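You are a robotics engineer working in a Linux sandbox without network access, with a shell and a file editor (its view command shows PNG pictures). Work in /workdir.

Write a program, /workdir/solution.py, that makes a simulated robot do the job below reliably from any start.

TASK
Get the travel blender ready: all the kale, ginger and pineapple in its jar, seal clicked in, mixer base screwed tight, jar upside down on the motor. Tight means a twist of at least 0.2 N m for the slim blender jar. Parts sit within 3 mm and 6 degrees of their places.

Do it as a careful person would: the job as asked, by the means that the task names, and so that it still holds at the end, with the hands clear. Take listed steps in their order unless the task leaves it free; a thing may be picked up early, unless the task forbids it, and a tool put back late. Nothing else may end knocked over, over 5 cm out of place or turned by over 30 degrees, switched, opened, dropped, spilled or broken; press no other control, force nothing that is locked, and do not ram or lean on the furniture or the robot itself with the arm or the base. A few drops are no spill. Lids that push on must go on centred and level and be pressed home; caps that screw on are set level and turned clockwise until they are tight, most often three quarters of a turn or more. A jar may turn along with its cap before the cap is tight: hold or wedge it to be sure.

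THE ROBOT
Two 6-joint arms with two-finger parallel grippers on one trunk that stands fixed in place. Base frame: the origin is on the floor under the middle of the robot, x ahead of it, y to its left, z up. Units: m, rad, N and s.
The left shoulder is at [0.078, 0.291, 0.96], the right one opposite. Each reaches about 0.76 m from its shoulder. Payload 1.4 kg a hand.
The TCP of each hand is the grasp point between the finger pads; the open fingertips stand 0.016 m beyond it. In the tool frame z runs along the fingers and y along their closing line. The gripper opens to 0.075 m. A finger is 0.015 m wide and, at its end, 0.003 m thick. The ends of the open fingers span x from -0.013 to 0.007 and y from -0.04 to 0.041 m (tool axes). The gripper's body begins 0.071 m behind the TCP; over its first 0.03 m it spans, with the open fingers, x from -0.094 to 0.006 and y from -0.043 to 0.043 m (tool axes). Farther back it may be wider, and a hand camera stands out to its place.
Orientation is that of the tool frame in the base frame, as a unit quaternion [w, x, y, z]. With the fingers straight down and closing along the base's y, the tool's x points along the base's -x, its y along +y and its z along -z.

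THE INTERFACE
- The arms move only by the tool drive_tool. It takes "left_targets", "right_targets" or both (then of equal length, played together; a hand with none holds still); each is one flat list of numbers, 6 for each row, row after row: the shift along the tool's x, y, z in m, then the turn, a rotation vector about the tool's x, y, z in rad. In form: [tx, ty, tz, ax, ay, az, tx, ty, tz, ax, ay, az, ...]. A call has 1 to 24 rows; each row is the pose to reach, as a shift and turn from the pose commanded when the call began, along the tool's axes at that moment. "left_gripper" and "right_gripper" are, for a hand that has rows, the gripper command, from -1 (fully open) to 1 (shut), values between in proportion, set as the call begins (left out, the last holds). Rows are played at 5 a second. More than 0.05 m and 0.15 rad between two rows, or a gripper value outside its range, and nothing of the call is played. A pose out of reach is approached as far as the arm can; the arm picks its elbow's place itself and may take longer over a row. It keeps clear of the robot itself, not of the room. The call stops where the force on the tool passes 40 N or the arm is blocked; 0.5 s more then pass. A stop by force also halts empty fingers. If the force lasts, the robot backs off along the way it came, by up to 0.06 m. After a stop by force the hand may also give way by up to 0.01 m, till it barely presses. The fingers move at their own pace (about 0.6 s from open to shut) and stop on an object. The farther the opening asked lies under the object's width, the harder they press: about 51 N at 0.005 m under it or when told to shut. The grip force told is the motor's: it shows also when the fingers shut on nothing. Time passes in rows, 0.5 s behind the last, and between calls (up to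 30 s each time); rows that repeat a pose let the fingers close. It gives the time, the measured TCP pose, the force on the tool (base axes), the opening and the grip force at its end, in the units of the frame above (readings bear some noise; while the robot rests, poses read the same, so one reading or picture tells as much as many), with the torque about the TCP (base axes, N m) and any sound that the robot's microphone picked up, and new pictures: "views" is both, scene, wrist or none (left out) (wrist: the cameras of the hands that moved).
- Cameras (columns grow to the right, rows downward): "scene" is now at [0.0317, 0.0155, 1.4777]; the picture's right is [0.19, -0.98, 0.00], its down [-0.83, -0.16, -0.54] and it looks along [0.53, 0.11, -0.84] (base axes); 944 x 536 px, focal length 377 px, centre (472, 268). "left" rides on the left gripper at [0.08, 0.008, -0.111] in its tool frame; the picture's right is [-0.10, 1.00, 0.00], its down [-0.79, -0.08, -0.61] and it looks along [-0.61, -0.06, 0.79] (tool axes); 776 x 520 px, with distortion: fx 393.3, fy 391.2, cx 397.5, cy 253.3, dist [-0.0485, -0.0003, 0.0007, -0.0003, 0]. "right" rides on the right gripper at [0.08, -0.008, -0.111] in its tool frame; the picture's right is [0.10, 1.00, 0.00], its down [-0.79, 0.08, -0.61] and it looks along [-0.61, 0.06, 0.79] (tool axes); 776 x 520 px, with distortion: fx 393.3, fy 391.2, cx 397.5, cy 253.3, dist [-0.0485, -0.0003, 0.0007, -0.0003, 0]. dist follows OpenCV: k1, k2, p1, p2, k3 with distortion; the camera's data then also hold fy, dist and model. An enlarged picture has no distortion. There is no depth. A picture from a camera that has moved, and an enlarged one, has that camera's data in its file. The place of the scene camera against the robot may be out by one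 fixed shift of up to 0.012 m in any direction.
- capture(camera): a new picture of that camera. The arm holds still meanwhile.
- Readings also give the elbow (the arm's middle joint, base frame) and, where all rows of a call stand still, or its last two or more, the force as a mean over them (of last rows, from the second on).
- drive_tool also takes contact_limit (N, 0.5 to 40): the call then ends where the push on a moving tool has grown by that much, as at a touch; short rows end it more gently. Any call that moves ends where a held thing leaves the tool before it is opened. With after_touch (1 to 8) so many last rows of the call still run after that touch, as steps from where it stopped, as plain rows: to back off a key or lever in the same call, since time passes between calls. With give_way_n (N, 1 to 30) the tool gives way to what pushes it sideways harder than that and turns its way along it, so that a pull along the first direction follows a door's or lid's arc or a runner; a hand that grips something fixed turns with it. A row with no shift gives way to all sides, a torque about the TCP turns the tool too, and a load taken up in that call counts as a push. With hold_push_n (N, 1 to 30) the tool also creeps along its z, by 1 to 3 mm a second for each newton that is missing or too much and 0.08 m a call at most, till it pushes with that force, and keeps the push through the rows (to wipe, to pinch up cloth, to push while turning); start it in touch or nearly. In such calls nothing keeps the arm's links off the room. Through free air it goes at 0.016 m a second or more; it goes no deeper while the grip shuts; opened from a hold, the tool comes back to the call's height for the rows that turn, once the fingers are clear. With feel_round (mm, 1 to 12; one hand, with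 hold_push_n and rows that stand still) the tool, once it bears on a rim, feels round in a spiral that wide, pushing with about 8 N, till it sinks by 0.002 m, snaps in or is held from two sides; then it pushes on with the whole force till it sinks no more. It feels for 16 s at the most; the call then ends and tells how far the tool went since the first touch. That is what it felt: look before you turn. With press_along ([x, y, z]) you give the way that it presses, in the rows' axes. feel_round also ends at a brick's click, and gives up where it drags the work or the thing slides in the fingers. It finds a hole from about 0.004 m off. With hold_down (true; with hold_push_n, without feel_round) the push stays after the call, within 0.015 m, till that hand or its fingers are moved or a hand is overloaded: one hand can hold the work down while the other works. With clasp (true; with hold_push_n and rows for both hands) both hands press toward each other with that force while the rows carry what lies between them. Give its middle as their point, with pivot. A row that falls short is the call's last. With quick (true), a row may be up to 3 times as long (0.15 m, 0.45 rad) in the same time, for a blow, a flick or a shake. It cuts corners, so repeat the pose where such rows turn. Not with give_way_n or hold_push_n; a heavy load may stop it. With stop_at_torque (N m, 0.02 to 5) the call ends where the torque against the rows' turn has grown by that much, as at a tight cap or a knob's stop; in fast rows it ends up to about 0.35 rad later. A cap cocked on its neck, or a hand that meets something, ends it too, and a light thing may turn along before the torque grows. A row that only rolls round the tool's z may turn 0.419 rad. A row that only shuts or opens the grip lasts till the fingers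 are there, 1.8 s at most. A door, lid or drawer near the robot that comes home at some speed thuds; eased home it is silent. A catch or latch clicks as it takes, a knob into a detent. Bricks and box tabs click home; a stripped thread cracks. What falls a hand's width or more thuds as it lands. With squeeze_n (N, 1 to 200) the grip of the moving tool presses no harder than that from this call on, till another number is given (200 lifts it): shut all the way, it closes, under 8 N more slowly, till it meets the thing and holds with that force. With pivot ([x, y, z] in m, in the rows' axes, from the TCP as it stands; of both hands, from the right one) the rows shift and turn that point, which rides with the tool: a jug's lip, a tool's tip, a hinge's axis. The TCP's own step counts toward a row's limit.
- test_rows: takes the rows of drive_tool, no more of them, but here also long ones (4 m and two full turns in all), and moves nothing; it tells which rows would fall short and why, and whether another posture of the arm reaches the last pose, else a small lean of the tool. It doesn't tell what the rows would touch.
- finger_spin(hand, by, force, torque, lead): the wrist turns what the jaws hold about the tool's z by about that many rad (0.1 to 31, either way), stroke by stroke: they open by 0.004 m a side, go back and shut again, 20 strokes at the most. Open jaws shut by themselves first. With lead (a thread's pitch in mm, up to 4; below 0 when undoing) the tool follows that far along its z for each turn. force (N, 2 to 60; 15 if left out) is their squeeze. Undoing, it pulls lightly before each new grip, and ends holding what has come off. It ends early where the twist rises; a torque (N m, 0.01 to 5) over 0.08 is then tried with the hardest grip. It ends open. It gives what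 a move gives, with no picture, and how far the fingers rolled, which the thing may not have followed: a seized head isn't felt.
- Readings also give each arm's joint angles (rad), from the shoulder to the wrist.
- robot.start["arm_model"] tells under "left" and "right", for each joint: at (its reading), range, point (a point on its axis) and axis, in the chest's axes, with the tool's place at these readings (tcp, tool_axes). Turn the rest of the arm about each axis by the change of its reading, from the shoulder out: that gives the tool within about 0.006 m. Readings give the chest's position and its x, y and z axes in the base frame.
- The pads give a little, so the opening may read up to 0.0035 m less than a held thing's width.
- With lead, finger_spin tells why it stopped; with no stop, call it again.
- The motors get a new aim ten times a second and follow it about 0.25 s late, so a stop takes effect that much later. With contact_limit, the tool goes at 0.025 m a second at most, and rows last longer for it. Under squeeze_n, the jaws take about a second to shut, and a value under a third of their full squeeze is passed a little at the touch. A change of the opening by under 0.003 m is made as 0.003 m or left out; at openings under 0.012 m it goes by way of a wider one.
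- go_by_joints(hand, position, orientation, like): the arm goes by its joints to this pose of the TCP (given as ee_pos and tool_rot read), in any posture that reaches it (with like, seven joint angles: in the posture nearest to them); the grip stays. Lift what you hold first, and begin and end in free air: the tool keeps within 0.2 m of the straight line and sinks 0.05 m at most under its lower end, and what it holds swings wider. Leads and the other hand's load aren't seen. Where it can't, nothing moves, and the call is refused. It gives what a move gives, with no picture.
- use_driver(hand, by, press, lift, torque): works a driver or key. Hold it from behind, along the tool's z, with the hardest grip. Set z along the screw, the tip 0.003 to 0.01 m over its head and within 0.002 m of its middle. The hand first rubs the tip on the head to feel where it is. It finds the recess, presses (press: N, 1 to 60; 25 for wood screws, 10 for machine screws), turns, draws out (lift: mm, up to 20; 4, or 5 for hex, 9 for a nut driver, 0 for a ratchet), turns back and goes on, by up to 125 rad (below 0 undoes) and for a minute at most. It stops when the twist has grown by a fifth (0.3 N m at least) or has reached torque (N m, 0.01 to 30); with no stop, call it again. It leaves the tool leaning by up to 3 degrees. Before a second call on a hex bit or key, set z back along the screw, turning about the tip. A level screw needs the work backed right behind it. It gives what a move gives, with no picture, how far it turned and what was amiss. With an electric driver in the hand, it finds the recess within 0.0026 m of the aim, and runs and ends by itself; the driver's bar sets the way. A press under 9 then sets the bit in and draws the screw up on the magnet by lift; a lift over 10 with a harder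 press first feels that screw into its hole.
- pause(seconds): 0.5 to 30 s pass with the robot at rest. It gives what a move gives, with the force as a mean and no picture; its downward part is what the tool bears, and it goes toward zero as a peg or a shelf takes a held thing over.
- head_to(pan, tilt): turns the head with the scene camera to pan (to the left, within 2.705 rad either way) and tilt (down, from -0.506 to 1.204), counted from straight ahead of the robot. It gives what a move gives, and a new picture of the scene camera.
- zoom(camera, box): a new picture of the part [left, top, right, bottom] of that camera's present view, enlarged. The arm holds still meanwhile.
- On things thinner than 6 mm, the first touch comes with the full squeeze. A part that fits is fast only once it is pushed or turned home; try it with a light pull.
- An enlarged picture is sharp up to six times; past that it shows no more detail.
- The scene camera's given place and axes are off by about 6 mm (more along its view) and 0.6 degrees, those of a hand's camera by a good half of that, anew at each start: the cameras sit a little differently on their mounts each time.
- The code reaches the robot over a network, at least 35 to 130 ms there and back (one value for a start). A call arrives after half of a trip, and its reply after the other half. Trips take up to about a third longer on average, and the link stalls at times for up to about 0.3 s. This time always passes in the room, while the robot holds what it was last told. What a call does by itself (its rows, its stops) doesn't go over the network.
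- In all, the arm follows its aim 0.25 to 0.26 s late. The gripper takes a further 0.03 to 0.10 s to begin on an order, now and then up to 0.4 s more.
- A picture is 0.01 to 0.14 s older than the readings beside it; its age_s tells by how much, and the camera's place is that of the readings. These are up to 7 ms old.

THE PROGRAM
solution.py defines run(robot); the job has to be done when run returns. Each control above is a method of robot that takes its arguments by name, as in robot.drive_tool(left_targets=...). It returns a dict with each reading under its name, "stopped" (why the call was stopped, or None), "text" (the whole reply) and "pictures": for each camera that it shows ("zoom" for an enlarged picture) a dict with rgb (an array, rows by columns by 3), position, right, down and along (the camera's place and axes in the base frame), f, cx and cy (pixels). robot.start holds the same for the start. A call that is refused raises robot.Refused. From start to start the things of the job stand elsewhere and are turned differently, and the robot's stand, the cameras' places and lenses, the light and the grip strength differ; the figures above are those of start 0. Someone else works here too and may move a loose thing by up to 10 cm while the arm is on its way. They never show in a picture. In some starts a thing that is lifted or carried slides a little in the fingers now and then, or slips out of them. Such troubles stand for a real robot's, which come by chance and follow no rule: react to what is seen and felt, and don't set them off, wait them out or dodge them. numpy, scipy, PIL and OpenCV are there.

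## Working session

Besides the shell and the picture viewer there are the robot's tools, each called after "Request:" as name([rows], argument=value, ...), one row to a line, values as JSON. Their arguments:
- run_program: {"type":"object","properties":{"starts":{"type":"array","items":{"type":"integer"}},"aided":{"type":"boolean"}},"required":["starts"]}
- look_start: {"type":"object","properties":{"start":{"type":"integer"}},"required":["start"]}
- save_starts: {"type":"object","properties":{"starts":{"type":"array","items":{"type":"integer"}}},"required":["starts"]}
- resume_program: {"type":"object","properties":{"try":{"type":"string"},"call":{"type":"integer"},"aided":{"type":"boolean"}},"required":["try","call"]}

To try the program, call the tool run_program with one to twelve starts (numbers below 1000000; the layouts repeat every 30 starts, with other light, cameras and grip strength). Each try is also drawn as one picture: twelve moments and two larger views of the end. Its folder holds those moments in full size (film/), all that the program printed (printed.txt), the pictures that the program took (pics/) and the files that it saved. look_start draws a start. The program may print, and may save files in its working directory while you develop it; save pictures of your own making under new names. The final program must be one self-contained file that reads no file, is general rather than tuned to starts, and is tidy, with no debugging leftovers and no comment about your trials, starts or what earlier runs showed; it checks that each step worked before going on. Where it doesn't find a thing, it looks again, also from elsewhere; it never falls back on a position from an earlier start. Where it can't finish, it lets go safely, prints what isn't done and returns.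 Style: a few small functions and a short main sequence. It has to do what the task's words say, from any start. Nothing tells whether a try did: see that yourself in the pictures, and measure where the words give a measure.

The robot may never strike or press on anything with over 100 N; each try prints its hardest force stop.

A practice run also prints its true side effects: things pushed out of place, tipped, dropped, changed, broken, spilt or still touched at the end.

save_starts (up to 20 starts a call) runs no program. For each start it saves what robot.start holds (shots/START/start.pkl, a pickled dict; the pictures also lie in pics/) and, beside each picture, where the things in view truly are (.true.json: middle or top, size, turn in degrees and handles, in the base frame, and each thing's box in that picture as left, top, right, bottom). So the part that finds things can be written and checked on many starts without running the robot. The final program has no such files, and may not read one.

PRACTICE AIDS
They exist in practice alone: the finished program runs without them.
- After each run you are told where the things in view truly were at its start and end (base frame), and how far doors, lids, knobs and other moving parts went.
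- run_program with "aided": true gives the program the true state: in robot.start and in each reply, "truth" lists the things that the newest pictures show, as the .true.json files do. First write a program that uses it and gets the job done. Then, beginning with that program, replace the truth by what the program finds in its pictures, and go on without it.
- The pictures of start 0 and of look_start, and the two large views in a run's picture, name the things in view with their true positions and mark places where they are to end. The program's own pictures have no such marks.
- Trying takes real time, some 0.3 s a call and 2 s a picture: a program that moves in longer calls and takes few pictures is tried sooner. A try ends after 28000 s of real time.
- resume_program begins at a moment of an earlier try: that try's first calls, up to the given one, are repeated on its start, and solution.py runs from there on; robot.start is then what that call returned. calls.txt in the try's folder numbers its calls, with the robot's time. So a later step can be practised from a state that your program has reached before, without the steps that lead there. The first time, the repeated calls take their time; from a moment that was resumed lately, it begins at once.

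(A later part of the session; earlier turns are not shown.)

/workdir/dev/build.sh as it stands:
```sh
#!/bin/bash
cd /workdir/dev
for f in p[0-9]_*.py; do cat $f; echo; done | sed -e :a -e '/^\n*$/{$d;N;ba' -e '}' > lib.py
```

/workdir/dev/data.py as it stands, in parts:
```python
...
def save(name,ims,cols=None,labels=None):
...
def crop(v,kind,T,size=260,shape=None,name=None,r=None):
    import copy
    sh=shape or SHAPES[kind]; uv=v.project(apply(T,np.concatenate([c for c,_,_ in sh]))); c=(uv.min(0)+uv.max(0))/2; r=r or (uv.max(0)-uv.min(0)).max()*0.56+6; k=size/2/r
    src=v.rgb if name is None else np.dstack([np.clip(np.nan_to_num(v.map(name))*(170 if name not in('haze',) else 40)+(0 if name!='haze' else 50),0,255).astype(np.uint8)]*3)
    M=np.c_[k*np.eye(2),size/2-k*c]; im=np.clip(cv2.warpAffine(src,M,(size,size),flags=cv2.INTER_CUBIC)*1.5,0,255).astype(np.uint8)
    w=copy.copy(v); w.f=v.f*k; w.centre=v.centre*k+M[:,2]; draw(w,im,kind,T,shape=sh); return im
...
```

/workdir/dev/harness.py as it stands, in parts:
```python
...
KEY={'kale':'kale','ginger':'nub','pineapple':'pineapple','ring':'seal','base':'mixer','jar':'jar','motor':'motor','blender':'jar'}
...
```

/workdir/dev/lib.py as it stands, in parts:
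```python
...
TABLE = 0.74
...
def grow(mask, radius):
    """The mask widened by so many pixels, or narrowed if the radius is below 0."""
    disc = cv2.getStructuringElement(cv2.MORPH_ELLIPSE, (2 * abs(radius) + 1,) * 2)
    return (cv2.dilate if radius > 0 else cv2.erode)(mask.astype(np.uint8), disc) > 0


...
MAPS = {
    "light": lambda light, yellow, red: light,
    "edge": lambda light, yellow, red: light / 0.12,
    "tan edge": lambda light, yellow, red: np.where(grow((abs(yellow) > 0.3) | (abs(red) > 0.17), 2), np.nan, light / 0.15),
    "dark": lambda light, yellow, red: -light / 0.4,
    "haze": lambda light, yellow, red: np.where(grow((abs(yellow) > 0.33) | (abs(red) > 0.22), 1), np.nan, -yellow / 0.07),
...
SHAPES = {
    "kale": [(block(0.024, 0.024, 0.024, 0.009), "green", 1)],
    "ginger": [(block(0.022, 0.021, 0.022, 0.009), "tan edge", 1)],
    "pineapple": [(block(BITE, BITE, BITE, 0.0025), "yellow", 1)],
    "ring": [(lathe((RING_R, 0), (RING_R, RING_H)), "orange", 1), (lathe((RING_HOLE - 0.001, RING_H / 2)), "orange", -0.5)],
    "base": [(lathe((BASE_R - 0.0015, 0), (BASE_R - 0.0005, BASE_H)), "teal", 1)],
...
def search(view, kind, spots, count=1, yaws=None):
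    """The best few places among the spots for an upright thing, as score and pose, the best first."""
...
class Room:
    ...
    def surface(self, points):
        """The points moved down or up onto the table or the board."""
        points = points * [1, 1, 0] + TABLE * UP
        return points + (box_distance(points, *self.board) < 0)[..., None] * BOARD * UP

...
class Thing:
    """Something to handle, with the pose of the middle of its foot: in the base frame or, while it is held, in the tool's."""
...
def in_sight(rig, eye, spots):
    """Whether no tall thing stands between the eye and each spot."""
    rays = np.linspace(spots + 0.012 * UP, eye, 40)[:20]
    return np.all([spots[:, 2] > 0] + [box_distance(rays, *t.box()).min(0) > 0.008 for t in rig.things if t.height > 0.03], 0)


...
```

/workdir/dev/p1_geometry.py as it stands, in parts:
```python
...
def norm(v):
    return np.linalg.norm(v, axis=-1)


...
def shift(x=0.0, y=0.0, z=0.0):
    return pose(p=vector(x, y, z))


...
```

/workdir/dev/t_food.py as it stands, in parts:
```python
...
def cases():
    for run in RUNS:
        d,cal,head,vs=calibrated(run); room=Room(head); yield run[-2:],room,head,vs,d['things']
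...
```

```bash
cd /workdir/dev && cat p7_looking.py p8_handling.py
```

```text
# ---------------------------------------------------------------- looking

FOOD = {"kale": 3, "ginger": 1, "pineapple": 3}
SURE = {"kale": 0.6, "ginger": 0.58, "pineapple": 0.6, "ring": 0.5, "base": 0.35, "jar": 0.3, "blender": 0.3, "motor": 0.5}
OUTLOOKS = np.array([[0.04, 0.1, 1.72, 1.32, 0.96, 0.04], [0.39, 0.09, 1.53, 1.22, 1.44, -0.93], [0.51, -0.42, 2.21, 0.79, 1.71, -0.6],
                     [0.83, -0.07, 2.25, 0.39, 2.07, -1.36], [1.1, 0.75, 1.19, 1.28, 2.3, -1.55], [0.88, 0.39, 1.19, 1.3, 1.74, 1.52],
                     [0.27, 0.44, 1.49, 1.06, 1.15, 1.03], [0.27, -0.24, 2.38, 0.39, 0.98, 1.68]])


def overview(rig):
    """A sharp picture of the whole table from the head."""
    wide = rig.do("capture", camera="scene")["pictures"]["scene"]
    size = 0.9 * wide["f"] * np.divide(wide["rgb"].shape[1::-1], wide["rgb"].shape[1])
    corners = [np.array([wide["cx"] - 0.75 * wide["f"], wide["cy"]]) + (size - 4) * (i, j) for i in (0, 1) for j in (-1, 0)]
    tiles = [rig.do("zoom", camera="scene", box=np.int32([*c, *(c + size)]).tolist())["pictures"]["zoom"] for c in corners]
    return View(stitch([wide] + tiles), rig.calibration.head())


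def close_up(rig, thing):
    """An enlarged picture of a thing from the head."""
    x, y, z = apply(inv(rig.head.T) @ thing.T, [0, 0, thing.height / 2])
    lens = rig.robot.start["pictures"]["scene"]
    size = np.array(lens["rgb"].shape[1::-1])
    half = size / size[1] * max(lens["f"] * (thing.height / 2 + thing.radius + 0.03) / z, size[1] / 12)
    middle = np.clip(lens["f"] * np.array([x, y]) / z + (lens["cx"], lens["cy"]), half, size - half)
    picture = rig.do("zoom", camera="scene", box=np.int32([*(middle - half), *(middle + half)]).tolist())["pictures"]["zoom"]
    return View(picture, rig.head.T, rig.head.wood)


def look(rig, hand):
    """A picture of the hand's camera, placed by the table's grain where enough of that shows."""
    picture, q = rig.do("capture", camera=hand)["pictures"][hand], rig.q(hand)
    view = View(picture, rig.calibration.camera(hand, q), rig.wood[hand])
    match = rig.calibration.add(hand, q, view, rig.head, rig.room)
    if match:
        view.T, rig.wood[hand] = rig.calibration.matched_camera(hand, *match), view.wood
    return view


def calibrate(rig):
    """Parks the arms, maps the table with the head camera and has both hands look at it from many sides."""
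    for hand in SIDE:
        rig.follow(hand, [PARK], opening=FULL_OPENING)
    rig.calibration.nominal_head = camera_pose(rig.do("head_to", pan=0.0, tilt=1.0)["pictures"]["scene"])
    rig.head = overview(rig)
    rig.room, rig.wood = Room(rig.head), dict.fromkeys(SIDE, rig.head.wood)
    for hand in SIDE:
        views = []
        for q in OUTLOOKS[rig.clearance(hand, OUTLOOKS) > 0.03]:
            rig.travel(hand, q)
            views.append(look(rig, hand))
        if len(rig.calibration.matches[hand]) < 4:
            raise Failed(f"the {hand} camera could not be matched to the table")
        rig.calibration.fingertips[hand] = find_fingertips(views, rig.calibration.mounts[hand])
        rig.travel(hand, PARK)
    rig.calibration.adjust()
    rig.calibration.fix_head()
    rig.head.T = rig.calibration.head()
    rig.room = Room(rig.head)


def park(rig, *hands):
    for hand in sorted(hands or SIDE, key=lambda hand: -rig.tool(hand)[2, 3]):
        if abs(rig.q(hand) - PARK).max() > 0.1:
            rig.travel(hand, PARK)


def in_sight(rig, eye, spots):
    """Whether no tall thing stands between the eye and each spot."""
    rays = np.linspace(spots + 0.012 * UP, eye, 40)[:20]
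    return np.all([spots[:, 2] > 0] + [box_distance(rays, *t.box()).min(0) > 0.008 for t in rig.things if t.height > 0.03], 0)


def viewpoints(rig):
    """Yields a picture from the head, then pictures from the hands: first those that show the most of what was hidden."""
    park(rig)
    rig.head = overview(rig)
    yield rig.head
    spots = rig.room.spots(0.012)
    spots = spots[~in_sight(rig, rig.head.T[:3, 3], spots)]
    shown = {}
    for hand in SIDE:
        for q in OUTLOOKS[rig.clearance(hand, OUTLOOKS) > 0.03]:
            T = rig.calibration.camera(hand, q)
            x, y, z = apply(inv(T), spots).T
            shown[hand, tuple(q)] = (abs(x) < 0.85 * z) & (abs(y + 0.33 * z) < 0.25 * z) & in_sight(rig, T[:3, 3], spots)
    while shown:
        hand, q = max(shown, key=lambda key: shown[key].sum())
        seen = shown.pop((hand, q))
        shown = {key: mask & ~seen for key, mask in shown.items()}
        rig.travel(hand, np.array(q))
        view = look(rig, hand)
        rig.travel(hand, PARK)
        yield view


def sight(rig, view, kind, count):
    """Adds what the view shows of a kind to the known things, till there are so many."""
    spots = rig.room.surface(rig.room.spots(0.004))
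    spots = spots[in_sight(rig, view.T[:3, 3], spots)] if kind in FOOD else spots
    lying = spots + REST * UP if kind == "ring" else spots
    for score, T in search(view, kind, lying, count, (0, np.pi / 2) if kind in FOOD else None):
        thing = Thing(kind, T)
        apart = all(norm((t.at - thing.at)[:2]) > t.radius + thing.radius - 0.012 for t in rig.things if t.kind != "rest")
        if score > SURE[kind] and apart and len(rig.all(kind)) < count:
            rig.things.append(thing)


def survey(rig, **wanted):
    """Finds so many things of each kind anew."""
    rig.things = [t for t in rig.things if t.kind not in wanted]
    for view in viewpoints(rig):
        for kind, count in wanted.items():
            if len(rig.all(kind)) < count:
                sight(rig, view, kind, count)
        missing = [kind for kind, count in wanted.items() if len(rig.all(kind)) < count]
        if not missing:
            return
    raise Failed(f"the {missing[0]} was not found")


def confirm(views, thing):
    """Measures a standing thing again in the view that shows it best; fails if it is no longer there."""
    spread = [0, 0, 0.15 * (thing.kind in FOOD), 0.003, 0.003, 0]
    score, T = max((fit([view], SHAPES[thing.kind], thing.T, spread) for view in views), key=lambda found: found[0])
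    if score < 0.75 * SURE[thing.kind]:
        raise Failed(f"the {thing.kind} is no longer where it was")
    moved, thing.T = shift(*(T[:3, 3] - thing.at)), T
    return moved
# ---------------------------------------------------------------- taking, setting down and handing over

FLIP = pose(rot([np.pi, 0, 0]))
BACK, LIFT = shift(z=-0.06), shift(z=0.04)
ANY_TURN, WORK_AREA = (-np.pi, np.pi), ((0.2, 0.55), (-0.35, 0.35))
Grip = namedtuple("Grip", "slants heights rolls depth opening squeeze width")
GRIPS = {"ring": Grip((0.1, 1.1), (0, 0), (-0.4, 0.4), 0.0165, 0.019, 12, 0.005),
         "base": Grip((0, 1.0), (0.02, 0.022), (0, 0), 0.006, FULL_OPENING, 30, 0.059),
         "jar": Grip((0.7, 1.6), (0.06, 0.12), (0, 0), 0.006, FULL_OPENING, 40, 0.059),
         "blender": Grip((0.7, 1.6), (0.075, 0.12), (0, 0), 0.006, FULL_OPENING, 45, 0.059),
         **dict.fromkeys(FOOD, Grip((0, 1.0), (0.0115, 0.015), (-1.8, 1.8), 0.009, 0.044, 4.5, 0.022))}


def choose(rate, *ranges):
    """Tries values within the ranges at random, then round the best ones. Gives what `rate` tells of the best: its score comes first."""
    low, high = np.transpose(ranges)
    tries = RANDOM.uniform(low, high, (2000 * len(ranges), len(ranges)))
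    for spread in (0.07, 0.03, 0.012, 0.005, 0):
        results = rate(*tries.T)
        order = np.argsort(-results[0])
        if results[0].max() > 0.9 or results[0].max() < -60 * spread:
            break
        tries = np.r_[tries[order[:8]], tries[order[:8].repeat(24)] + spread * (high - low) * RANDOM.normal(size=(192, len(ranges)))].clip(low, high)
    return [result[order[0]] for result in results]


def either_hand(rate, *ranges):
    """Like `choose`, for the hand that does it best, which is given right after the score."""
    (score, *results), hand = max(((choose(partial(rate, hand), *ranges), hand) for hand in SIDE), key=lambda found: found[0][0])
    return score, hand, *results


def insist(choice, what):
    if choice[0] <= 0:
        raise Failed(f"there is no room to {what}")
    return choice[1:]


def ways_to_hold(kind):
    return ANY_TURN, *GRIPS[kind][:3]


def hold(kind, heading, slant, height, roll):
    """Poses of the tool round a thing, in its own frame, and how well each is liked."""
    T = pose(aim(heading, slant, roll * (kind in FOOD)), vector(0, 0, height))
    liking = 1 - 0.15 * (slant - GRIPS[kind].slants[0]) * (kind != "jar") - 0.6 * abs(T[:, 2, 1])
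    if kind == "pineapple":
        liking -= 0.5 * np.sin(2 * bearing(T[:, :3, 1])) ** 2
    if kind == "ring":
        wall = spin(heading + roll + np.sign(roll) * np.pi / 2)[:, :3, 0] * (RING_R + RING_HOLE) / 2
        T, liking = shift(*wall.T) @ shift(z=0.005 * np.sin(slant)) @ T, liking - abs(roll)
    return T @ shift(z=-GRIPS[kind].depth), liking.clip(0.1)


def reach(rig, hand, thing, *places, limit=1.0):
    """The comfort with which the hand can be at the grasps, come to them and lift the thing there."""
    stages = [stage for G in places for stage in (G, G @ BACK, LIFT @ G)]
    return rig.comfort(hand, stages, GRIPS[thing.kind].opening, [thing] + rig.all("rest") * (thing.kind == "ring"), limit=limit)


def best_grasp(rig, hand, thing):
    def rate(*way):
        H, liking = hold(thing.kind, *way)
        return reach(rig, hand, thing, thing.T @ H) * liking, thing.T @ H

    return choose(rate, *ways_to_hold(thing.kind))


def close_on(rig, hand, thing, G):
    """Goes the last of the way to the grasp G and shuts the fingers on the thing; gives its pose in the tool's frame."""
    grip = GRIPS[thing.kind]
    rig.move(hand, G @ shift(z=-0.006), 0.6, within=0.002)
    rig.move(hand, G, 0.4, within=0.001)
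    grasped = inv(rig.tool(hand)) @ thing.T
    if abs(rig.grip(hand, 0, grip.squeeze) - grip.width) > min(0.007, grip.width / 2):
        rig.grip(hand, grip.opening)
        rig.move(hand, G @ BACK, 0.6)
        raise Failed(f"the fingers did not close on the {thing.kind}")
    grasped[1, 3] = (inv(G) @ thing.T)[1, 3]
    return grasped


def grasp(rig, hand, thing, G):
    """Goes to a standing thing, looks at it once more and takes hold of it."""
    park(rig, OTHER[hand])
    rig.travel(hand, G @ BACK, GRIPS[thing.kind].opening)
    views = [look(rig, hand)] + ([close_up(rig, thing)] if thing.height > 0.1 else [])
    G = confirm(views, thing) @ G
    rig.held[hand], thing.T = thing, close_on(rig, hand, thing, G)
    rig.things.remove(thing)


def take(rig, hand, thing, G):
    grasp(rig, hand, thing, G)
    rig.move(hand, LIFT @ rig.tool(hand), 0.6)


def let_go(rig, hand, way=BACK):
    """Opens the fingers and draws them back."""
    thing, rig.held[hand] = rig.held[hand], None
    rig.grip(hand, GRIPS[thing.kind].opening)
    rig.move(hand, rig.tool(hand) @ way, 0.6)


def leave(rig, hand):
    """Lets go of a thing that stands on the table."""
    thing = rig.held[hand]
    T = rig.tool(hand) @ thing.T
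    thing.T = shift(*rig.room.surface(T[:3, 3])) @ spin(bearing(T[:3, 0]))
    rig.things.append(thing)
    let_go(rig, hand)


def set_down(rig, hand, G):
    rig.travel(hand, LIFT @ G)
    rig.move(hand, shift(z=0.005) @ G, 0.5, within=0.0015)
    rig.press(hand, 2)
    leave(rig, hand)


def footing(rig, thing, x, y):
    """The places on the table or the board, and how well the thing can stand at each: level, with room round it."""
    spots = rig.room.surface(vector(x, y, 0))
    level = np.minimum(abs(box_distance(spots * [1, 1, 0] + (TABLE - 0.045) * UP, *rig.room.board)), -box_distance(spots - 0.1 * UP, *rig.room.table) - 0.02)
    room = np.min([box_distance(spots, *b) for b in rig.room.boxes + [t.box() for t in rig.things if t is not thing]], 0)
    return spots, np.minimum((level - 0.033) / 0.008, (room - 0.04) / 0.05)


def relocate(rig, thing, spot):
    """Moves a thing to another place on the table."""
    def rate(hand, turn, *way):
        H, liking = hold(thing.kind, *way)
        here, there = thing.T @ H, shift(*spot) @ spin(turn) @ H
        return reach(rig, hand, thing, here, there) * liking, here, there

    hand, here, there = insist(either_hand(rate, ANY_TURN, *ways_to_hold(thing.kind)), f"move the {thing.kind}")
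    take(rig, hand, thing, here)
    set_down(rig, hand, there)


def hand_over(rig, giver, new_hold):
    """The other hand takes the held thing, with a hold given in the thing's frame and free to turn about its axis."""
    taker, thing = OTHER[giver], rig.held[giver]

    def rate(x, y, z, heading, slant, roll, turn):
        takes = pose(aim(-SIDE[taker] * heading, slant, roll), vector(x, y, z))
        gives = takes @ inv(thing.T @ spin(turn) @ new_hold)
        comfort = rig.comfort(giver, [gives, gives @ BACK], FULL_OPENING, limit=rig.ease(taker, [takes, takes @ BACK]))
        comfort = rig.comfort(taker, [takes, takes @ BACK], FULL_OPENING, [thing], rig.calibration.joints(giver, gives)[0], comfort)
        return comfort * (1.84 - z - 0.3 * abs(np.sum(takes[:, :3, 1] * gives[:, :3, 1], 1))), gives, takes, spin(turn) @ new_hold

    choice = choose(rate, (0.27, 0.48), (-0.12, 0.12), (0.84, 1.05), (0.3, 2.0), (0.2, 1.8), (-1.7, 1.7), ANY_TURN)
    gives, takes, new_hold = insist(choice, f"hand the {thing.kind} over")
    rig.travel(giver, gives)
    rig.travel(taker, takes @ BACK, FULL_OPENING)
    offered = Thing(thing.kind, rig.tool(giver) @ thing.T)
    rig.held[taker] = Thing(thing.kind, close_on(rig, taker, offered, offered.T @ new_hold))
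    let_go(rig, giver)
    park(rig, giver)
```

```bash
cd /workdir/dev && cat p9_steps.py trial.py harness.py
```

```text
# ---------------------------------------------------------------- the steps of the job

HOLDER, TURNER = "right", "left"
BASE_HOLD = shift(z=0.008)
ON_JAR = shift(z=BLENDER_H) @ FLIP
STROKE = 1.6


def best_drop(rig, hand):
    """The pose of the tool that holds a piece just over the jar's mouth."""
    def rate(heading, slant, height):
        G = shift(*rig.the("jar").at) @ hold("kale", heading, slant, JAR_H + height, 0)[0]
        return rig.comfort(hand, [G, LIFT @ G], GRIPS["kale"].opening) * (1.2 - 15 * height - 0.15 * slant), G

    return choose(rate, ANY_TURN, (0, 0.9), (0.012, 0.022))


def screwing(rig, spots, limit, turn, *way):
    """The comfort of screwing at the spots, the grasps that hold the jar and the poses at which the strokes begin."""
    holds, firsts = shift(*spots.T) @ hold("jar", *way)[0], shift(*spots.T) @ spin(turn) @ ON_JAR @ BASE_HOLD
    strokes = [firsts @ spin(angle) for angle in np.linspace(0, STROKE, 4)] + [LIFT @ firsts, LIFT @ firsts @ spin(STROKE)]
    ignore = [*rig.all("jar", "base", *FOOD), *rig.held.values()]
    comfort = rig.comfort(HOLDER, [holds, holds @ BACK], FULL_OPENING, ignore, limit=np.minimum(limit, rig.ease(TURNER, strokes)))
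    return rig.comfort(TURNER, strokes, FULL_OPENING, ignore, rig.calibration.joints(HOLDER, holds)[0], comfort), holds, firsts


def bring_jar(rig):
    """Stands the jar where both hands can work at it."""
    jar = rig.the("jar")

    def rate(x, y, *rest):
        spots, limit = footing(rig, jar, x, y)
        limit = np.minimum(limit, (0.66 - norm(vector(x - 0.06, abs(y) + 0.3, 0))) / 0.03)
        return screwing(rig, spots, limit, *rest)[0], spots

    relocate(rig, jar, *insist(choose(rate, *WORK_AREA, ANY_TURN, *ways_to_hold("jar")), "stand the jar"))
    park(rig)
    confirm([close_up(rig, jar)], jar)


def next_piece(rig):
    """A piece of food that is easy to take or else the easiest, with the hand and the grasp for it."""
    choices = []
    for hand, piece in sorted(product(SIDE, rig.all(*FOOD)), key=lambda pair: norm(pair[1].at - [0.1, 0.3 * SIDE[pair[0]], TABLE])):
        choices.append((*best_grasp(rig, hand, piece), hand, piece))
        if choices[-1][0] > 0.8:
            break
    return insist(max(choices, key=lambda choice: choice[0]), "take the food")


def put_in(rig):
    """Drops a piece of food into the jar."""
    jar = rig.the("jar")
    G, hand, piece = next_piece(rig)
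    (drop,) = insist(best_drop(rig, hand), "reach over the jar")
    take(rig, hand, piece, G)
    rig.travel(hand, LIFT @ drop)
    drop = confirm([look(rig, hand), close_up(rig, jar)], jar) @ drop
    rig.move(hand, drop, 0.6, within=0.0012)
    let_go(rig, hand, inv(drop) @ LIFT @ drop)
    rig.missing[piece.kind] -= 1


def fill_jar(rig):
    survey(rig, motor=1, jar=1, base=1, ring=1, **rig.missing)
    rig.things += [Thing("rest", shift(*rig.room.surface(rig.the("ring").at)))] * (not rig.all("rest"))
    if min(best_drop(rig, hand)[0] for hand in SIDE) < 0.5 or not rig.brought:
        bring_jar(rig)
        rig.brought = True
    while rig.all(*FOOD):
        put_in(rig)
    for _, view in zip(range(3), viewpoints(rig)):
        for kind in FOOD:
            sight(rig, view, kind, 3)
    if rig.all(*FOOD):
        rig.missing = {kind: len(rig.all(kind)) for kind in FOOD}
        raise Failed("some food still lies on the table")


def over_base(at, heading, slant, height, behind=0.0):
    """The pose of the tool with the lowest corners of the fingertips so high over the rim of a base that stands there."""
    return shift(*(at + BASE_H * UP).T) @ spin(heading) @ pose(aim(0, slant), vector(-behind, 0, height)) @ shift(x=-0.005 * (slant > 0), z=-0.016)


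def sealing(rig, at, limit, heading, side):
    """How well the hand can sweep over the rim in two directions and press into the bore; and these directions."""
    across = heading + np.sign(side) * np.pi / 2
    stages = [over_base(at, way, 0, height) for way in (heading, across) for height in (0, 0.04)] + [over_base(at, heading, 0.22, -0.014, 0.007)]
    return rig.comfort(HOLDER, stages, 0.07, rig.all("base"), limit=limit), heading, across


def bring_base(rig):
    """Stands the base where the seal can be pressed in, unless it does already."""
    base = rig.the("base")

    def rate(x, y, *rest):
        spots, limit = footing(rig, base, x, y)
        return sealing(rig, spots, limit, *rest)[0], spots

    if choose(partial(sealing, rig, base.at, 1.0), ANY_TURN, (-1, 1))[0] < 0.4:
        relocate(rig, base, *insist(choose(rate, *WORK_AREA, ANY_TURN, (-1, 1)), "stand the base"))


def lay_seal(rig):
    """Takes the ring by its wall and lets it go on the rim of the base."""
    ring, base = rig.the("ring"), rig.the("base")

    def rate(hand, turn, heading, slant, height, roll):
        (H, liking), (settled, _) = hold("ring", heading, slant, height, roll), hold("ring", heading, slant, height, roll * 1e-6)
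        here, there = ring.T @ H, shift(*base.at) @ shift(z=BASE_H + 0.002) @ spin(turn) @ settled
        return rig.comfort(hand, [here, here @ BACK, there, LIFT @ there], GRIPS["ring"].opening, [ring, base, *rig.all("rest")]) * liking, here, there

    hand, here, there = insist(either_hand(rate, ANY_TURN, *ways_to_hold("ring")), "move the ring")
    grasp(rig, hand, ring, here)
    rig.move(hand, rig.tool(hand) @ shift(z=-0.04), 0.6)
    rig.travel(hand, LIFT @ there)
    G = confirm([look(rig, hand)], base) @ there
    G = shift(*(base.at - (G @ ring.T)[:3, 3])[:2]) @ G
    rig.move(hand, shift(z=0.006) @ G, 0.5, within=0.001)
    rig.move(hand, G, 0.4, within=0.001)
    rig.held[hand] = None
    rig.grip(hand, 0.014)
    rig.move(hand, LIFT @ G, 0.5)


def sweep_rim(rig, base, heading):
    """Shuts the fingers just over the rim, so that a ring that hangs on it drops in."""
    rig.move(HOLDER, over_base(base.at, heading, 0, 0.02), opening=0.072)
    for height in np.arange(0.0005, 0.008, 0.0015):
        rig.move(HOLDER, over_base(base.at, heading, 0, height), 0.5, within=0.0008)
        passed = rig.grip(HOLDER, 0.049, 5) < 0.056
        rig.grip(HOLDER, 0.068)
        if passed:
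            break
    rig.move(HOLDER, over_base(base.at, heading, 0, 0.025))


def press_seal(rig):
    base = rig.the("base")
    heading, across = insist(choose(partial(sealing, rig, base.at, 1.0), ANY_TURN, (-1, 1)), "press the seal in")
    park(rig, TURNER)
    rig.travel(HOLDER, over_base(base.at, across, 0, 0.04))
    confirm([look(rig, HOLDER)], base)
    sweep_rim(rig, base, across)
    sweep_rim(rig, base, heading)
    rig.move(HOLDER, over_base(base.at, heading, 0.22, 0.03, 0.007), opening=0.041)
    confirm([look(rig, HOLDER)], base)
    rig.move(HOLDER, over_base(base.at, heading, 0.22, 0.002, 0.007), 0.5, within=0.0007)
    rig.heard = ""
    for force in (10, 16, 22):
        if "snap" not in rig.heard:
            rig.press(HOLDER, force, 14)
    rig.grip(HOLDER, 0.0378)
    rig.move(HOLDER, over_base(base.at, heading, 0.22, 0.04, 0.007), 0.5)
    if "snap" not in rig.heard:
        raise Failed("the seal did not click")


def fit_seal(rig):
    survey(rig, motor=1, jar=1, base=1, ring=1)
    bring_base(rig)
    lay_seal(rig)
    press_seal(rig)


def turn_base_over(rig):
    """Brings the base into the turning hand with its mouth away from the palm."""
    base = rig.the("base")
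    take(rig, HOLDER, base, *insist(best_grasp(rig, HOLDER, base), "take the base"))
    hand_over(rig, HOLDER, BASE_HOLD)


def stroke(rig, **options):
    """Turns the base clockwise; gives the angle, and whether the twist ended the turn."""
    before = rig.tool(TURNER)
    q = rig.calibration.joints(TURNER, before @ spin(np.linspace(0, STROKE, 21)[1:]))[0]
    reply = rig.rows(TURNER, inv(chain(TURNER, rig.q(TURNER))[-1]) @ chain(TURNER, q)[-1], stop_at_torque=0.35, **options)
    return -offset(rig.tool(TURNER), before)[2], bool(reply["stopped"])


def screw_base(rig):
    survey(rig, motor=1, jar=1, base=1)
    turn_base_over(rig)
    jar, base = rig.the("jar"), rig.held[TURNER]
    spot = jar.at.copy()
    steady, first = insist(choose(partial(screwing, rig, spot, 1.0), ANY_TURN, *ways_to_hold("jar")), "screw the base on")
    grasp(rig, HOLDER, jar, steady)

    def seat():
        return shift(*((rig.tool(HOLDER) @ jar.T)[:3, 3] - spot)[:2]) @ first

    G = seat() @ inv(BASE_HOLD)
    G = G @ spin(bearing((BASE_HOLD @ base.T)[:3, 0])) @ inv(base.T)
    rig.travel(TURNER, shift(z=0.045) @ G)
    rig.move(TURNER, shift(z=0.02) @ G, 0.5, within=0.0007)
    rig.press(TURNER, 4, 12)
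    print("on", (rig.tool(TURNER)[:3, 3] - G[:3, 3]) * 1000)
    total, stops = 0, 0
    for count in range(12):
        angle, stopped = stroke(rig, **({"hold_push_n": 4} if count == 0 else {}))
        total, stops = total + angle, (stops + 1) * stopped
        print("stroke", angle, stopped, rig.state[TURNER + "_wrist_torque"], rig.state[HOLDER + "_wrist_torque"])
        rig.grip(TURNER, FULL_OPENING)
        rig.move(TURNER, shift(z=0.032) @ rig.tool(TURNER))
        if stops > 1 and angle < 0.5:
            break
        rig.move(TURNER, shift(z=0.03) @ seat(), within=0.002)
        rig.move(TURNER, seat(), 0.6, within=0.0015)
        rig.grip(TURNER, 0, 30)
    rig.held[TURNER] = None
    park(rig, TURNER)
    rig.held[HOLDER] = Thing("blender", jar.T)
    leave(rig, HOLDER)


def mount(rig):
    survey(rig, motor=1, blender=1)
    blender, motor = rig.the("blender"), rig.the("motor")
    goal = shift(*motor.at) @ shift(z=MOTOR_H - WELL_DEPTH) @ ON_JAR

    def rate(hand, heading, slant):
        H = pose(aim(heading, slant - np.pi), vector(0, 0, 0.022)) @ shift(z=-0.002)
        G = goal @ H
        return rig.comfort(hand, [G, G @ BACK, shift(z=0.06) @ G], FULL_OPENING, [blender]) * (1 - 0.2 * abs(slant - 0.4)), G, H

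    hand, G, new_hold = insist(either_hand(rate, ANY_TURN, (0, 1.2)), "reach over the motor")
    take(rig, OTHER[hand], blender, *insist(best_grasp(rig, OTHER[hand], blender), "take the jar"))
    hand_over(rig, OTHER[hand], new_hold)
    rig.travel(hand, shift(z=0.06) @ G)
    blender = rig.held[hand]
    goal = confirm([close_up(rig, motor)], motor) @ goal
    G = goal @ spin(bearing((inv(goal) @ G @ blender.T)[:3, 0])) @ inv(blender.T)
    rig.move(hand, shift(z=0.032) @ G, 0.5, within=0.001)
    rig.press(hand, 5, 14)
    print("in", (rig.tool(hand)[:3, 3] - G[:3, 3]) * 1000)
    let_go(rig, hand)
    park(rig)


def run(robot):
    rig = Rig(robot)
    rig.missing, rig.brought = dict(FOOD), False
    for step in (calibrate, fill_jar, fit_seal, screw_base, mount):
        step(rig)
"""runs lib with tracing; long log in log.txt, crops in sheet*.png, views in views.pkl"""
from harness import *
import harness,data,traceback,builtins,resource
LOG=[None]; RIG=[None]; DEPTH=[0]
def log(*a):
    if LOG[0] is None: LOG[0]=open('log.txt','w',buffering=1)
    r=RIG[0]; builtins.print('[%3d %3.0fs]'%(r.robot.n,r.state['time']) if r and r.robot else '',' '*DEPTH[0],*a,file=LOG[0])
harness.print=log
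def both(*a): log(*a); builtins.print(*a)
lib.print=both if os.environ.get('LOUD') else log
def short(a):
    if isinstance(a,Thing): return '%s@%s'%(a.kind,a.at.round(3))
    if isinstance(a,str): return a
    if isinstance(a,np.ndarray) and a.shape==(4,4): return 'T%s z%s'%(a[:3,3].round(3),a[:3,2].round(2))
    return ''
def traced(name,after=None):
    f=getattr(lib,name)
    def g(*a,**k):
        log(name,*filter(None,map(short,a)),k or ''); DEPTH[0]+=1
        try: r=f(*a,**k)
        except Failed as e:
            if not hasattr(e,'told'): e.told=1; both('  !',name,'call',RIG[0].robot.n,e)
            raise
        finally: DEPTH[0]-=1
        if after: after(r,*a)
        return r
    setattr(lib,name,g)
CROPS=[]; VIEWS=[]
def keep(label,v,kind,T,score=0):
    rig=RIG[0]; im=data.crop(v,kind,T,200); cv2.putText(im,'%d %s %.2f'%(rig.robot.n,label,score),(3,14),0,0.45,(255,0,255),1); CROPS.append(im)
    ims=CROPS+[0*im]*(-len(CROPS)%8)
    for k in range(0,len(ims),40):
        if k+40>=len(CROPS): put('crops%d'%(k//40),np.vstack([np.hstack(ims[i:i+8]) for i in range(k,min(k+40,len(ims)),8)]))
    pickle.dump(dict(label=label,n=rig.robot.n,kind=kind,T=T,png=cv2.imencode('.png',v.rgb)[1],cam=v.T,f=v.f,centre=v.centre,dist=v.dist,wood=v.wood,truth=getattr(rig.robot,'last_truth',None),
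                     tools={h:rig.tool(h) for h in SIDE},open={h:rig.opening(h) for h in SIDE}),open('views.pkl','ab'))
FIT=lib.fit
def fit(views,shape,T,spread,*a,**k):
    s,T2=FIT(views,shape,T,spread,*a,**k); caller=sys._getframe(1)
    while caller.f_code.co_name.startswith('<'): caller=caller.f_back
    if caller.f_code.co_name!='search':
        kind=[k for k in SHAPES if SHAPES[k] is shape][0]; log('fit',kind,'%.2f'%s,'moved',(offset(T2,T)*[57,57,57,1000,1000,1000]).round(1),error(kind,T2))
        for v in views: keep(caller.f_code.co_name[:7],v,kind,T2,s)
    return s,T2
def error(kind,T):
    rig=RIG[0]; c=[np.array(u['centre']) for u in getattr(rig.robot,'last_truth',[]) if KEY.get(kind,'?') in u['name']]
    return 'err %s'%((min(((apply(T,[0,0,SIZES['jar' if kind=='blender' else kind][1]/2])-p) for p in c),key=norm))*1000-getattr(rig,'off',0)).round(0) if c else ''
def peek(rig,hand,label):
    """development only: the held thing against the truth"""
    t=rig.held[hand]; p=rig.do('capture',camera=hand)['pictures'][hand]; v=View(p,rig.calibration.camera(hand,rig.q(hand)),rig.wood[hand]); T=rig.tool(hand)@t.T
    keep(label,v,t.kind,T); log('in hand',t.kind,error(t.kind,T),'open',rig.opening(hand),rig.state[hand+'_finger_force'])
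def surveyed(r,rig):
    if rig.robot.seen and not hasattr(rig,'off'):
        truth=list(rig.robot.seen.values()); rig.off=np.median([min(((t.at+t.height/2*UP-np.array(u['centre'])) for u in truth if KEY[t.kind] in u['name']),key=norm) for t in rig.things if t.kind in KEY],0)*1000
        checkpoint(rig,'cal',truth=truth)
    log('things',' '.join(short(t) for t in rig.things))
def instrument(peeks=True):
    lib.fit=fit
    ins=lib.insist
    def insist(c,what): log('plan',what,'%.2f'%c[0]); return ins(c,what)
    lib.insist=insist
    for n in NAMES:
        if hasattr(lib,n): traced(n,AFTER.get(n) if peeks or n=='survey' else None)
    for n in STEPS: traced(n,lambda r,rig,n=n:checkpoint(rig,n))
    lg=lib.let_go
    def let_go(rig,hand,*a):
        if peeks and rig.held[hand]: peek(rig,hand,'release')
        return lg(rig,hand,*a)
    lib.let_go=let_go
NAMES='survey grasp take leave set_down relocate hand_over bring_jar put_in bring_base lay_seal sweep_rim press_seal turn_base_over close_on recover'.split()
STEPS='fill_jar fit_seal screw_base mount'.split()
AFTER=dict(survey=surveyed,take=lambda r,rig,hand,*a:peek(rig,hand,'taken'),hand_over=lambda r,rig,giver,*a:peek(rig,OTHER[giver],'handed'),
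           sweep_rim=lambda r,rig,base,*a:(keep('swept',lib.look(rig,'right'),'base',base.T),tell(rig,'seal','mixer')),
           lay_seal=lambda r,rig:(keep('laid',lib.close_up(rig,rig.the('base')),'base',rig.the('base').T),tell(rig,'seal','mixer')))
def trial(robot,resume=None,steps=None,peeks=True):
    instrument(peeks); R=lib.Rig
    try:
        if resume:
            RIG[0]=rig=restore(robot,resume)[0]
            for s in steps: getattr(lib,s)(rig) if isinstance(s,str) else s(rig)
        else:
            def make(robot): RIG[0]=R(robot); return RIG[0]
            lib.Rig=make; R.__qualname__='Rig0'; lib.Rig0=R; lib.run(Logged(robot))
    except Exception as e:
        log(traceback.format_exc()); both('ENDED',repr(e),[f.name for f in traceback.extract_tb(e.__traceback__) if f.name not in('g','trial')])
    both('cpu %.0f rss %d MB'%(time.process_time(),resource.getrusage(0).ru_maxrss/1000))
"""Development harness: logging, checkpoints."""
import sys,os,pickle,time
os.environ['OMP_NUM_THREADS']='1'; os.environ['OPENBLAS_NUM_THREADS']='1'
import lib
from lib import *
cv2.setNumThreads(1)
np.set_printoptions(precision=4,suppress=True,linewidth=200)
class Logged:
    def __init__(s,robot,n=0): s._r=robot; s.n=n; s.start=robot.start; s.Refused=robot.Refused; s.truth={}; s.verbose=False; s.seen={}
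    def __getattr__(s,name):
        f=getattr(s._r,name)
        def g(**k):
            r=f(**k); s.n+=1
            for t in r.get('truth',[]): s.truth[t['name']]=t
            if r.get('truth'):
                s.last_truth=r['truth']; s.seen.update({(t['name'],tuple(t['centre'])):t for t in r['truth']})
            if notes(r) or r.get('stopped'): print('  [%d]'%s.n,name,{a:b for a,b in k.items() if 'targets' not in a},'->',r.get('stopped'),notes(r))
            return r
        return g
def notes(r): return ' | '.join(l for l in r['text'].split('\n') if not l.startswith(('left_','right_','time:','chest','head pan','left joints allow','right joints allow','taken')) and 'of its own' not in l)[:400]
def checkpoint(rig,name,**extra):
    robot=rig.robot; maps=rig.head.maps,rig.head.channels; rig.robot=None; rig.head.maps={}; rig.head.channels=None; rig.state.pop('pictures',None)
    pickle.dump((rig,robot.n,extra),open(name+'.pkl','wb')); rig.robot=robot; rig.head.maps,rig.head.channels=maps
    print('CHECKPOINT',name,'call',robot.n)
def restore(robot,path):
    lib.Rig0=getattr(lib,'Rig0',lib.Rig); rig,n,extra=pickle.load(open(path,'rb')); h=rig.head
    rig.head=View(dict(rgb=h.rgb,f=h.f[0],cx=h.centre[0]+.5,cy=h.centre[1]+.5),h.T)
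    rig.heard=getattr(rig,'heard','')
    if robot: rig.robot=Logged(robot,n); rig.state.update(robot.start)
    return rig,extra
def headzoom(rig,P,r):
    w=rig.head; f0=rig.f0; c=rig.c0
    X=apply(inv(w.T),np.array(P,float)); u,v=X[:2]/X[2]*f0+c; s=max(f0*r/X[2],536/12)
    p=rig.do('zoom',camera='scene',box=[int(u-s*944/536),int(v-s),int(u+s*944/536),int(v+s)])['pictures']['zoom']
    return View(p,w.T,w.wood)
def spheres_on(rig,v,hands=SIDE):
    im=np.clip(v.rgb*1.6,0,255).astype(np.uint8)
    for h in hands:
        for p,r in zip(*rig.spheres(h,rig.q(h))):
            z=apply(inv(v.T),p)[2]
            if z>0.05: cv2.circle(im,tuple(np.int32(v.project(p).clip(-9999,9999))),int(r*v.f[0]/z),(255,0,255),1)
    return im
def put(name,im): cv2.imwrite(name+'.png',im[...,::-1])
def thing(rig,kind): return [t for t in rig.things if t.kind==kind][0]
def wristzoom(rig,hand,P,r):
    T=rig.calibration.camera(hand,rig.q(hand)); X=apply(inv(T),np.array(P,float)); u,v=X[:2]/X[2]*392+(397,253); s=max(392*r/X[2],44)
    u=np.clip(u,s*1.5,776-s*1.5); v=np.clip(v,s,520-s)
    p=rig.do('zoom',camera=hand,box=[int(u-s*1.49),int(v-s),int(u+s*1.49),int(v+s)])['pictures']['zoom']
    N=chain(hand,rig.q(hand))[-1]@rig.calibration.mounts[hand]
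    return View(p,T@inv(N)@camera_pose(p),rig.wood[hand])
SHOTS=[]
def shot(v,label='',gain=1.4,w=520):
    im=v if isinstance(v,np.ndarray) else v.rgb
    im=cv2.resize(np.clip(im*float(gain),0,255).astype(np.uint8),(w,int(w*im.shape[0]/im.shape[1])),interpolation=cv2.INTER_AREA); im=np.pad(im,((0,max(0,int(w*0.675)-im.shape[0])),(0,0),(0,0)))[:int(w*0.675)]
    cv2.putText(im,'%d %s'%(len(SHOTS),label),(4,16),0,0.55,(255,0,255),2); SHOTS.append(im)
    ims=SHOTS+[0*im]*(-len(SHOTS)%3)
    for k in range(0,len(ims),12): put('sheet%d'%(k//12),np.vstack([np.hstack(ims[i:i+3]) for i in range(k,min(k+12,len(ims)),3)]))
def tell(rig,*names):
    for n in names:
        for k,t in rig.robot.truth.items():
            if n in k: print('    truth',k,t['centre'],t['size'],'yaw',t['yaw'],'tilt',t['tilt'],t['foot_top_z'])
def status(rig,hand,label=''):
    s=rig.state; T=rig.tool(hand)
    print(label,'[%d] t=%.0f'%(rig.robot.n,s['time']),hand,T[:3,3].round(4),'open',s[hand+'_opening'],'ff',s[hand+'_finger_force'],'F',s[hand+'_force'],'M',s[hand+'_wrist_torque'])
def heading_to(hand,p): return bearing(np.array(p)-[0.06,0.3*SIDE[hand],0])
def track(rig,hand,label=''):
    """true blender pose against the model"""
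    rig.do('capture',camera='scene'); rig.do('capture',camera=hand); t=rig.robot.truth; a,j=np.array(t['small mixer base']['centre']),np.array(t['slim blender jar']['centre'])
    b=rig.held[hand]; B=rig.tool(hand)@b.T; ax=unit(j-a); R=rig.tool(hand)[:3,:3]
    print(label,'[%d] t=%.0f'%(rig.robot.n,rig.state['time']),'jar-model in blender frame',(B[:3,:3].T@(j-apply(B,[0,0,BLENDER_H-JAR_H/2]))*1000).round(1),'tool: jar',(apply(inv(rig.tool(hand)),j)*1000).round(1),'axis',(R.T@ax).round(3),'model',b.T[:3,2].round(3),'down',(-R[2]).round(2),'open',rig.opening(hand),rig.state[hand+'_finger_force'])
KEY={'kale':'kale','ginger':'nub','pineapple':'pineapple','ring':'seal','base':'mixer','jar':'jar','motor':'motor','blender':'jar'}
def true_things(rig):
    """all things from the newest scene + wrist pictures"""
    return rig.robot.last_truth
def compare(rig,truth):
    out=[]
    for t in rig.things:
        c=[np.array(u['centre']) for u in truth if KEY.get(t.kind,'?') in u['name']]
        if c: d=min(((t.at+t.height/2*UP-p) for p in c),key=norm); out.append((t.kind,d*1000))
    m=np.median([d for _,d in out],0); print('offset',m.round(1),' '.join('%s(%.0f,%.0f)'%(k[:3],*(d-m)[:2]) for k,d in out))
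```

```bash
cd /workdir/dev && cat t_food.py data.py views.py dry.sh; ls ../runs | tail -20; ls ../runs/033_start101; tail -5 ../runs/033_start101/calls.txt
```

```text
from harness import *
import data,glob,json
from data import RUNS,calibrated,KEY
def cases():
    for run in RUNS:
        d,cal,head,vs=calibrated(run); room=Room(head); yield run[-2:],room,head,vs,d['things']
if __name__=='__main__':
  rows=[];ims=[]
  for name,room,head,vs,things in cases():
    class R: pass
    rig=R(); rig.room=room
    P={k:[np.array(t['centre']) for t in things if KEY[k] in t['name'] and 'pack' not in t['name']] for k in KEY}
    m=search(head,'motor',room.surface(room.spots()),1)[0][1]; off=(m[:3,3]-P['motor'][0])*[1,1,0]
    rig.things=[Thing(k,shift(*(P[k][0]+off)[:2],TABLE)) for k in ('motor','jar','base')]
    for i,v in enumerate([head]+vs[::3]):
        spots=room.surface(room.spots()); spots=spots[in_sight(rig,v.T[:3,3],spots)]
        for kind in FOOD:
            for s,T in search(v,kind,spots,FOOD[kind]+2,(0,np.pi/2)):
                true=min([norm((T[:3,3]-p-off)[:2]) for p in P[kind]]+[1])<0.012
                if s>0.4:
                    c=apply(T,block(.012,.012,.012,at=(0,0,.006)))[None]; ring=apply(T,lathe((0.026,0)))[None]
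                    uv=v.project(c); inn=[np.median(cv2.remap(ch,uv,None,1)) for ch in v.channels]; out=[np.median(cv2.remap(ch,v.project(ring),None,1)) for ch in v.channels]
                    rows.append((kind,i>0,true,s,*inn[1:],*np.subtract(inn,out),norm(T[:3,3]-v.T[:3,3])))
                    if (not true and s>0.52) or (true and kind=='ginger' and i==0): im=data.crop(v,kind,T,130,r=v.f[0]*0.035/norm(T[:3,3]-v.T[:3,3])); cv2.putText(im,'%s %s%d %.2f'%(name,'T' if true else 'F',i,s),(2,12),0,.4,(255,255,255),1); ims.append((kind,true,-s,len(ims),im))
  pickle.dump(rows,open('/tmp/rows.pkl','wb')); data.save('a',[i[-1] for i in sorted(ims)][:60],12)
  for kind in FOOD:
    for w in (0,1):
        for true in (1,0):
            a=np.array([r[3:] for r in rows if r[:3]==(kind,w,true)])
            if len(a): print(kind,'wrist' if w else 'head','TRUE' if true else 'false',len(a),'score',np.percentile(a[:,0],[0,10,50,90,100]).round(2),*(['y,r',np.percentile(a[:,1:3],[5,50,95],0).T.round(2).tolist(),'rel',np.percentile(a[:,3:6],[5,50,95],0).T.round(2).tolist()] if kind=='ginger' else []))
import pickle,glob,sys,time
from lib import *
np.set_printoptions(precision=3,suppress=True,linewidth=200)
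RUNS=sorted(glob.glob('/workdir/runs/011_start*'))
def load(run):
    d=pickle.load(open(run+'/survey.pkl','rb'))
    d['things']=list({(t['name'],tuple(t['centre'])):t for t in d['truth'] if 'mailer' not in t['name']}.values())
    return d
def save(name,ims,cols=None,labels=None):
    ims=[np.clip(i,0,255).astype(np.uint8) for i in ims]; ims=[np.dstack([i]*3) if i.ndim==2 else i for i in ims]
    H=max(i.shape[0] for i in ims); W=max(i.shape[1] for i in ims); cols=cols or len(ims)
    out=np.zeros((H*-(-len(ims)//cols),W*cols,3),np.uint8)
    for k,i in enumerate(ims):
        i=np.ascontiguousarray(i)
        if labels: cv2.putText(i,str(labels[k]),(3,14),0,0.5,(255,0,255),1)
        out[k//cols*H:k//cols*H+i.shape[0],k%cols*W:k%cols*W+i.shape[1]]=i
    cv2.imwrite('/workdir/pics/%s.png'%name,out[...,::-1])
def draw(v,im,kind,T,col=(255,0,255),shape=None):
    for cloud,_,_ in shape or SHAPES[kind]:
        P=apply(T,outline(cloud,apply(inv(T),v.T[:3,3]),60)[0])
        for p in v.project(P): cv2.circle(im,tuple(np.int32(np.clip(p,-999,9999)*16)),8,col,-1,cv2.LINE_AA,4)
def drawbox(v,im,b,col=(0,255,255)):
    T=inv(b[0]); C=np.mgrid[-1:2:2,-1:2:2,-1:2:2].reshape(3,-1).T*b[1]
    for i in range(8):
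        for j in range(i):
            if bin(i^j).count('1')==1:
                P=apply(T,np.linspace(C[i],C[j],200)); P=P[(P-v.T[:3,3])@v.T[:3,2]>0.1]
                if len(P): cv2.polylines(im,[np.int32(v.project(P))],False,col,2)
def mounts(start): return {h:inv(chain(h,np.delete(start[h+'_joint angles'],2))[-1])@camera_pose(start['pictures'][h]) for h in SIDE}
KEY={'kale':'kale','ginger':'nub','pineapple':'pineapple','ring':'seal','base':'mixer','jar':'jar','motor':'motor'}
def crop(v,kind,T,size=260,shape=None,name=None,r=None):
    import copy
    sh=shape or SHAPES[kind]; uv=v.project(apply(T,np.concatenate([c for c,_,_ in sh]))); c=(uv.min(0)+uv.max(0))/2; r=r or (uv.max(0)-uv.min(0)).max()*0.56+6; k=size/2/r
    src=v.rgb if name is None else np.dstack([np.clip(np.nan_to_num(v.map(name))*(170 if name not in('haze',) else 40)+(0 if name!='haze' else 50),0,255).astype(np.uint8)]*3)
    M=np.c_[k*np.eye(2),size/2-k*c]; im=np.clip(cv2.warpAffine(src,M,(size,size),flags=cv2.INTER_CUBIC)*1.5,0,255).astype(np.uint8)
    w=copy.copy(v); w.f=v.f*k; w.centre=v.centre*k+M[:,2]; draw(w,im,kind,T,shape=sh); return im
def calibrated(run):
    d=load(run); cal,Ts=pickle.load(open(run+'/cal.pkl','rb')); head=View(stitch([d['wide']]+d['tiles']),cal.head())
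    return d,cal,head,[View(p,cal.matched_camera(h,*m) if m else cal.camera(h,q),head.wood) for (h,q,p),(_,_,m) in zip(d['views'],Ts)]
import pickle,glob,cv2,numpy as np
from lib import *
def views(run):
    out=[]
    for r in sorted(glob.glob('/workdir/runs/'+run)):
        try: f=open(r+'/views.pkl','rb')
        except FileNotFoundError: continue
        while True:
            try: d=pickle.load(f)
            except EOFError: break
            d['run']=r.split('/')[-1]; out.append(d)
    return out
def rgb(d): return cv2.imdecode(d['png'],1)
def view(d): return View(dict(rgb=rgb(d),f=d['f'][0],fy=d['f'][1],cx=d['centre'][0]+.5,cy=d['centre'][1]+.5,dist=d['dist']),d['cam'],d['wood'])
#!/bin/bash
cd /workdir/dev; ./build.sh; a=(); b=(); i=0; for k in "$@"; do if ((i%2)); then b+=($k); else a+=($k); fi; ((i++)); done
python3 fake.py ${a[@]} > /tmp/a.txt 2>&1 & if ((${#b[@]})); then python3 fake.py ${b[@]} > /tmp/b.txt 2>&1; else : > /tmp/b.txt; fi; wait; cat /tmp/a.txt /tmp/b.txt | sort -n -s
026_start62
027_start62
028_start62
029_start62
030_start62
031_start62
032_start90
032_start91
032_start92
032_start93
032_start94
032_start95
032_start96
032_start97
032_start98
032_start99
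033_start100
033_start101
033_start103
033_start105
cal.pkl
calls.txt
crops0.png
film
film.png
log.txt
pics
printed.txt
solution.py
views.pkl
204 303.7 s capture
205 307.7 s drive_tool
206 312.3 s drive_tool
207 312.5 s capture
208 316.8 s drive_tool
```

```bash
cd /workdir/dev && cat > t_ginger.py <<'EOF'
from harness import *
import data,t_food
from data import KEY
B=SHAPES['ginger'][0][0]
def tan(light,yellow,red): return grow((abs(yellow) > 0.3) | (abs(red) > 0.17), 2)
MAPS['warm']=lambda l,y,r: np.where(tan(l,y,r),np.nan,y/0.06)
MAPS['warm edge']=MAPS['warm']
V={'old':[(B,'tan edge',1)],'w.5':[(B,'tan edge',1),(B,'warm',0.5)],'w1':[(B,'tan edge',1),(B,'warm',1)]}
rows={k:[] for k in V}; ims=[]
for name,room,head,vs,things in t_food.cases():
    class R: pass
    rig=R(); rig.room=room
    P={k:[np.array(t['centre']) for t in things if KEY[k] in t['name'] and 'pack' not in t['name']] for k in KEY}
    m=search(head,'motor',room.surface(room.spots()),1)[0][1]; off=(m[:3,3]-P['motor'][0])*[1,1,0]
    rig.things=[Thing(k,shift(*(P[k][0]+off)[:2],TABLE)) for k in ('motor','jar','base')]
    others=[(P[k][0]+off,r) for k,r in (('motor',0.048),('jar',0.03),('base',0.03),('ring',0.04)) if P[k]]+[(p+off,0.012) for k in ('kale','pineapple') for p in P[k]]
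    for i,v in enumerate([head]+vs[::4]):
        spots=room.surface(room.spots()); spots=spots[in_sight(rig,v.T[:3,3],spots)]
        for p,r in others: spots=spots[norm((spots-p)[:,:2])>r+0.012]
        for k in V:
            SHAPES['ginger']=V[k]
            for s,T in search(v,'ginger',spots,3,(0,np.pi/2)):
                e=min([norm((T[:3,3]-p-off)[:2]) for p in P['ginger']]+[1])
                rows[k].append((i>0,e<0.008,s,e))
                if k=='w1' and ((e>0.008 and s>0.42) or (e<0.008 and s<0.55)):
                    im=data.crop(v,'ginger',T,130,r=v.f[0]*0.035/norm(T[:3,3]-v.T[:3,3])); cv2.putText(im,'%s %s%d %.2f'%(name,'T' if e<0.008 else 'F',i,s),(2,12),0,.4,(255,255,255),1); ims.append((e<0.008,-s,len(ims),im))
if ims: data.save('a',[i[-1] for i in sorted(ims)][:60],12)
for k in V:
    for w in (0,1):
        for true in (1,0):
            a=np.array([r[2:] for r in rows[k] if r[:2]==(w,true)])
            print(k,'wrist' if w else 'head','TRUE' if true else 'false',len(a),np.percentile(a[:,0],[0,10,50,90,97,100]).round(2),'err',np.percentile(a[:,1]*1000,[50,90]).round(1))
EOF
./build.sh; time python3 t_ginger.py
```

```text
old head TRUE 10 [0.7  0.72 0.81 0.87 0.88 0.88] err [5.4 6.2]
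old head false 20 [0.4  0.42 0.52 0.68 0.76 0.77] err [229.4 525.8]
old wrist TRUE 21 [0.58 0.68 0.78 0.81 0.86 0.91] err [3.5 7.4]
old wrist false 99 [0.36 0.48 0.58 0.81 0.89 0.93] err [222.1 443.5]
w.5 head TRUE 11 [0.57 0.59 0.66 0.73 0.73 0.73] err [5.3 7.2]
w.5 head false 19 [0.3  0.33 0.42 0.45 0.51 0.54] err [204.1 526.1]
w.5 wrist TRUE 24 [0.51 0.57 0.71 0.76 0.8  0.82] err [3.2 6.5]
w.5 wrist false 96 [0.33 0.38 0.48 0.59 0.68 0.8 ] err [221.4 438.3]
w1 head TRUE 10 [0.56 0.56 0.61 0.73 0.76 0.77] err [4.8 6.2]
w1 head false 20 [0.27 0.31 0.35 0.41 0.53 0.54] err [220.2 425. ]
w1 wrist TRUE 26 [0.47 0.5  0.69 0.78 0.8  0.81] err [3.6 6.9]
w1 wrist false 94 [0.31 0.35 0.45 0.57 0.66 0.77] err [231.8 448.2]
real	1m25.303s
user	1m20.712s
sys	0m4.493s
```

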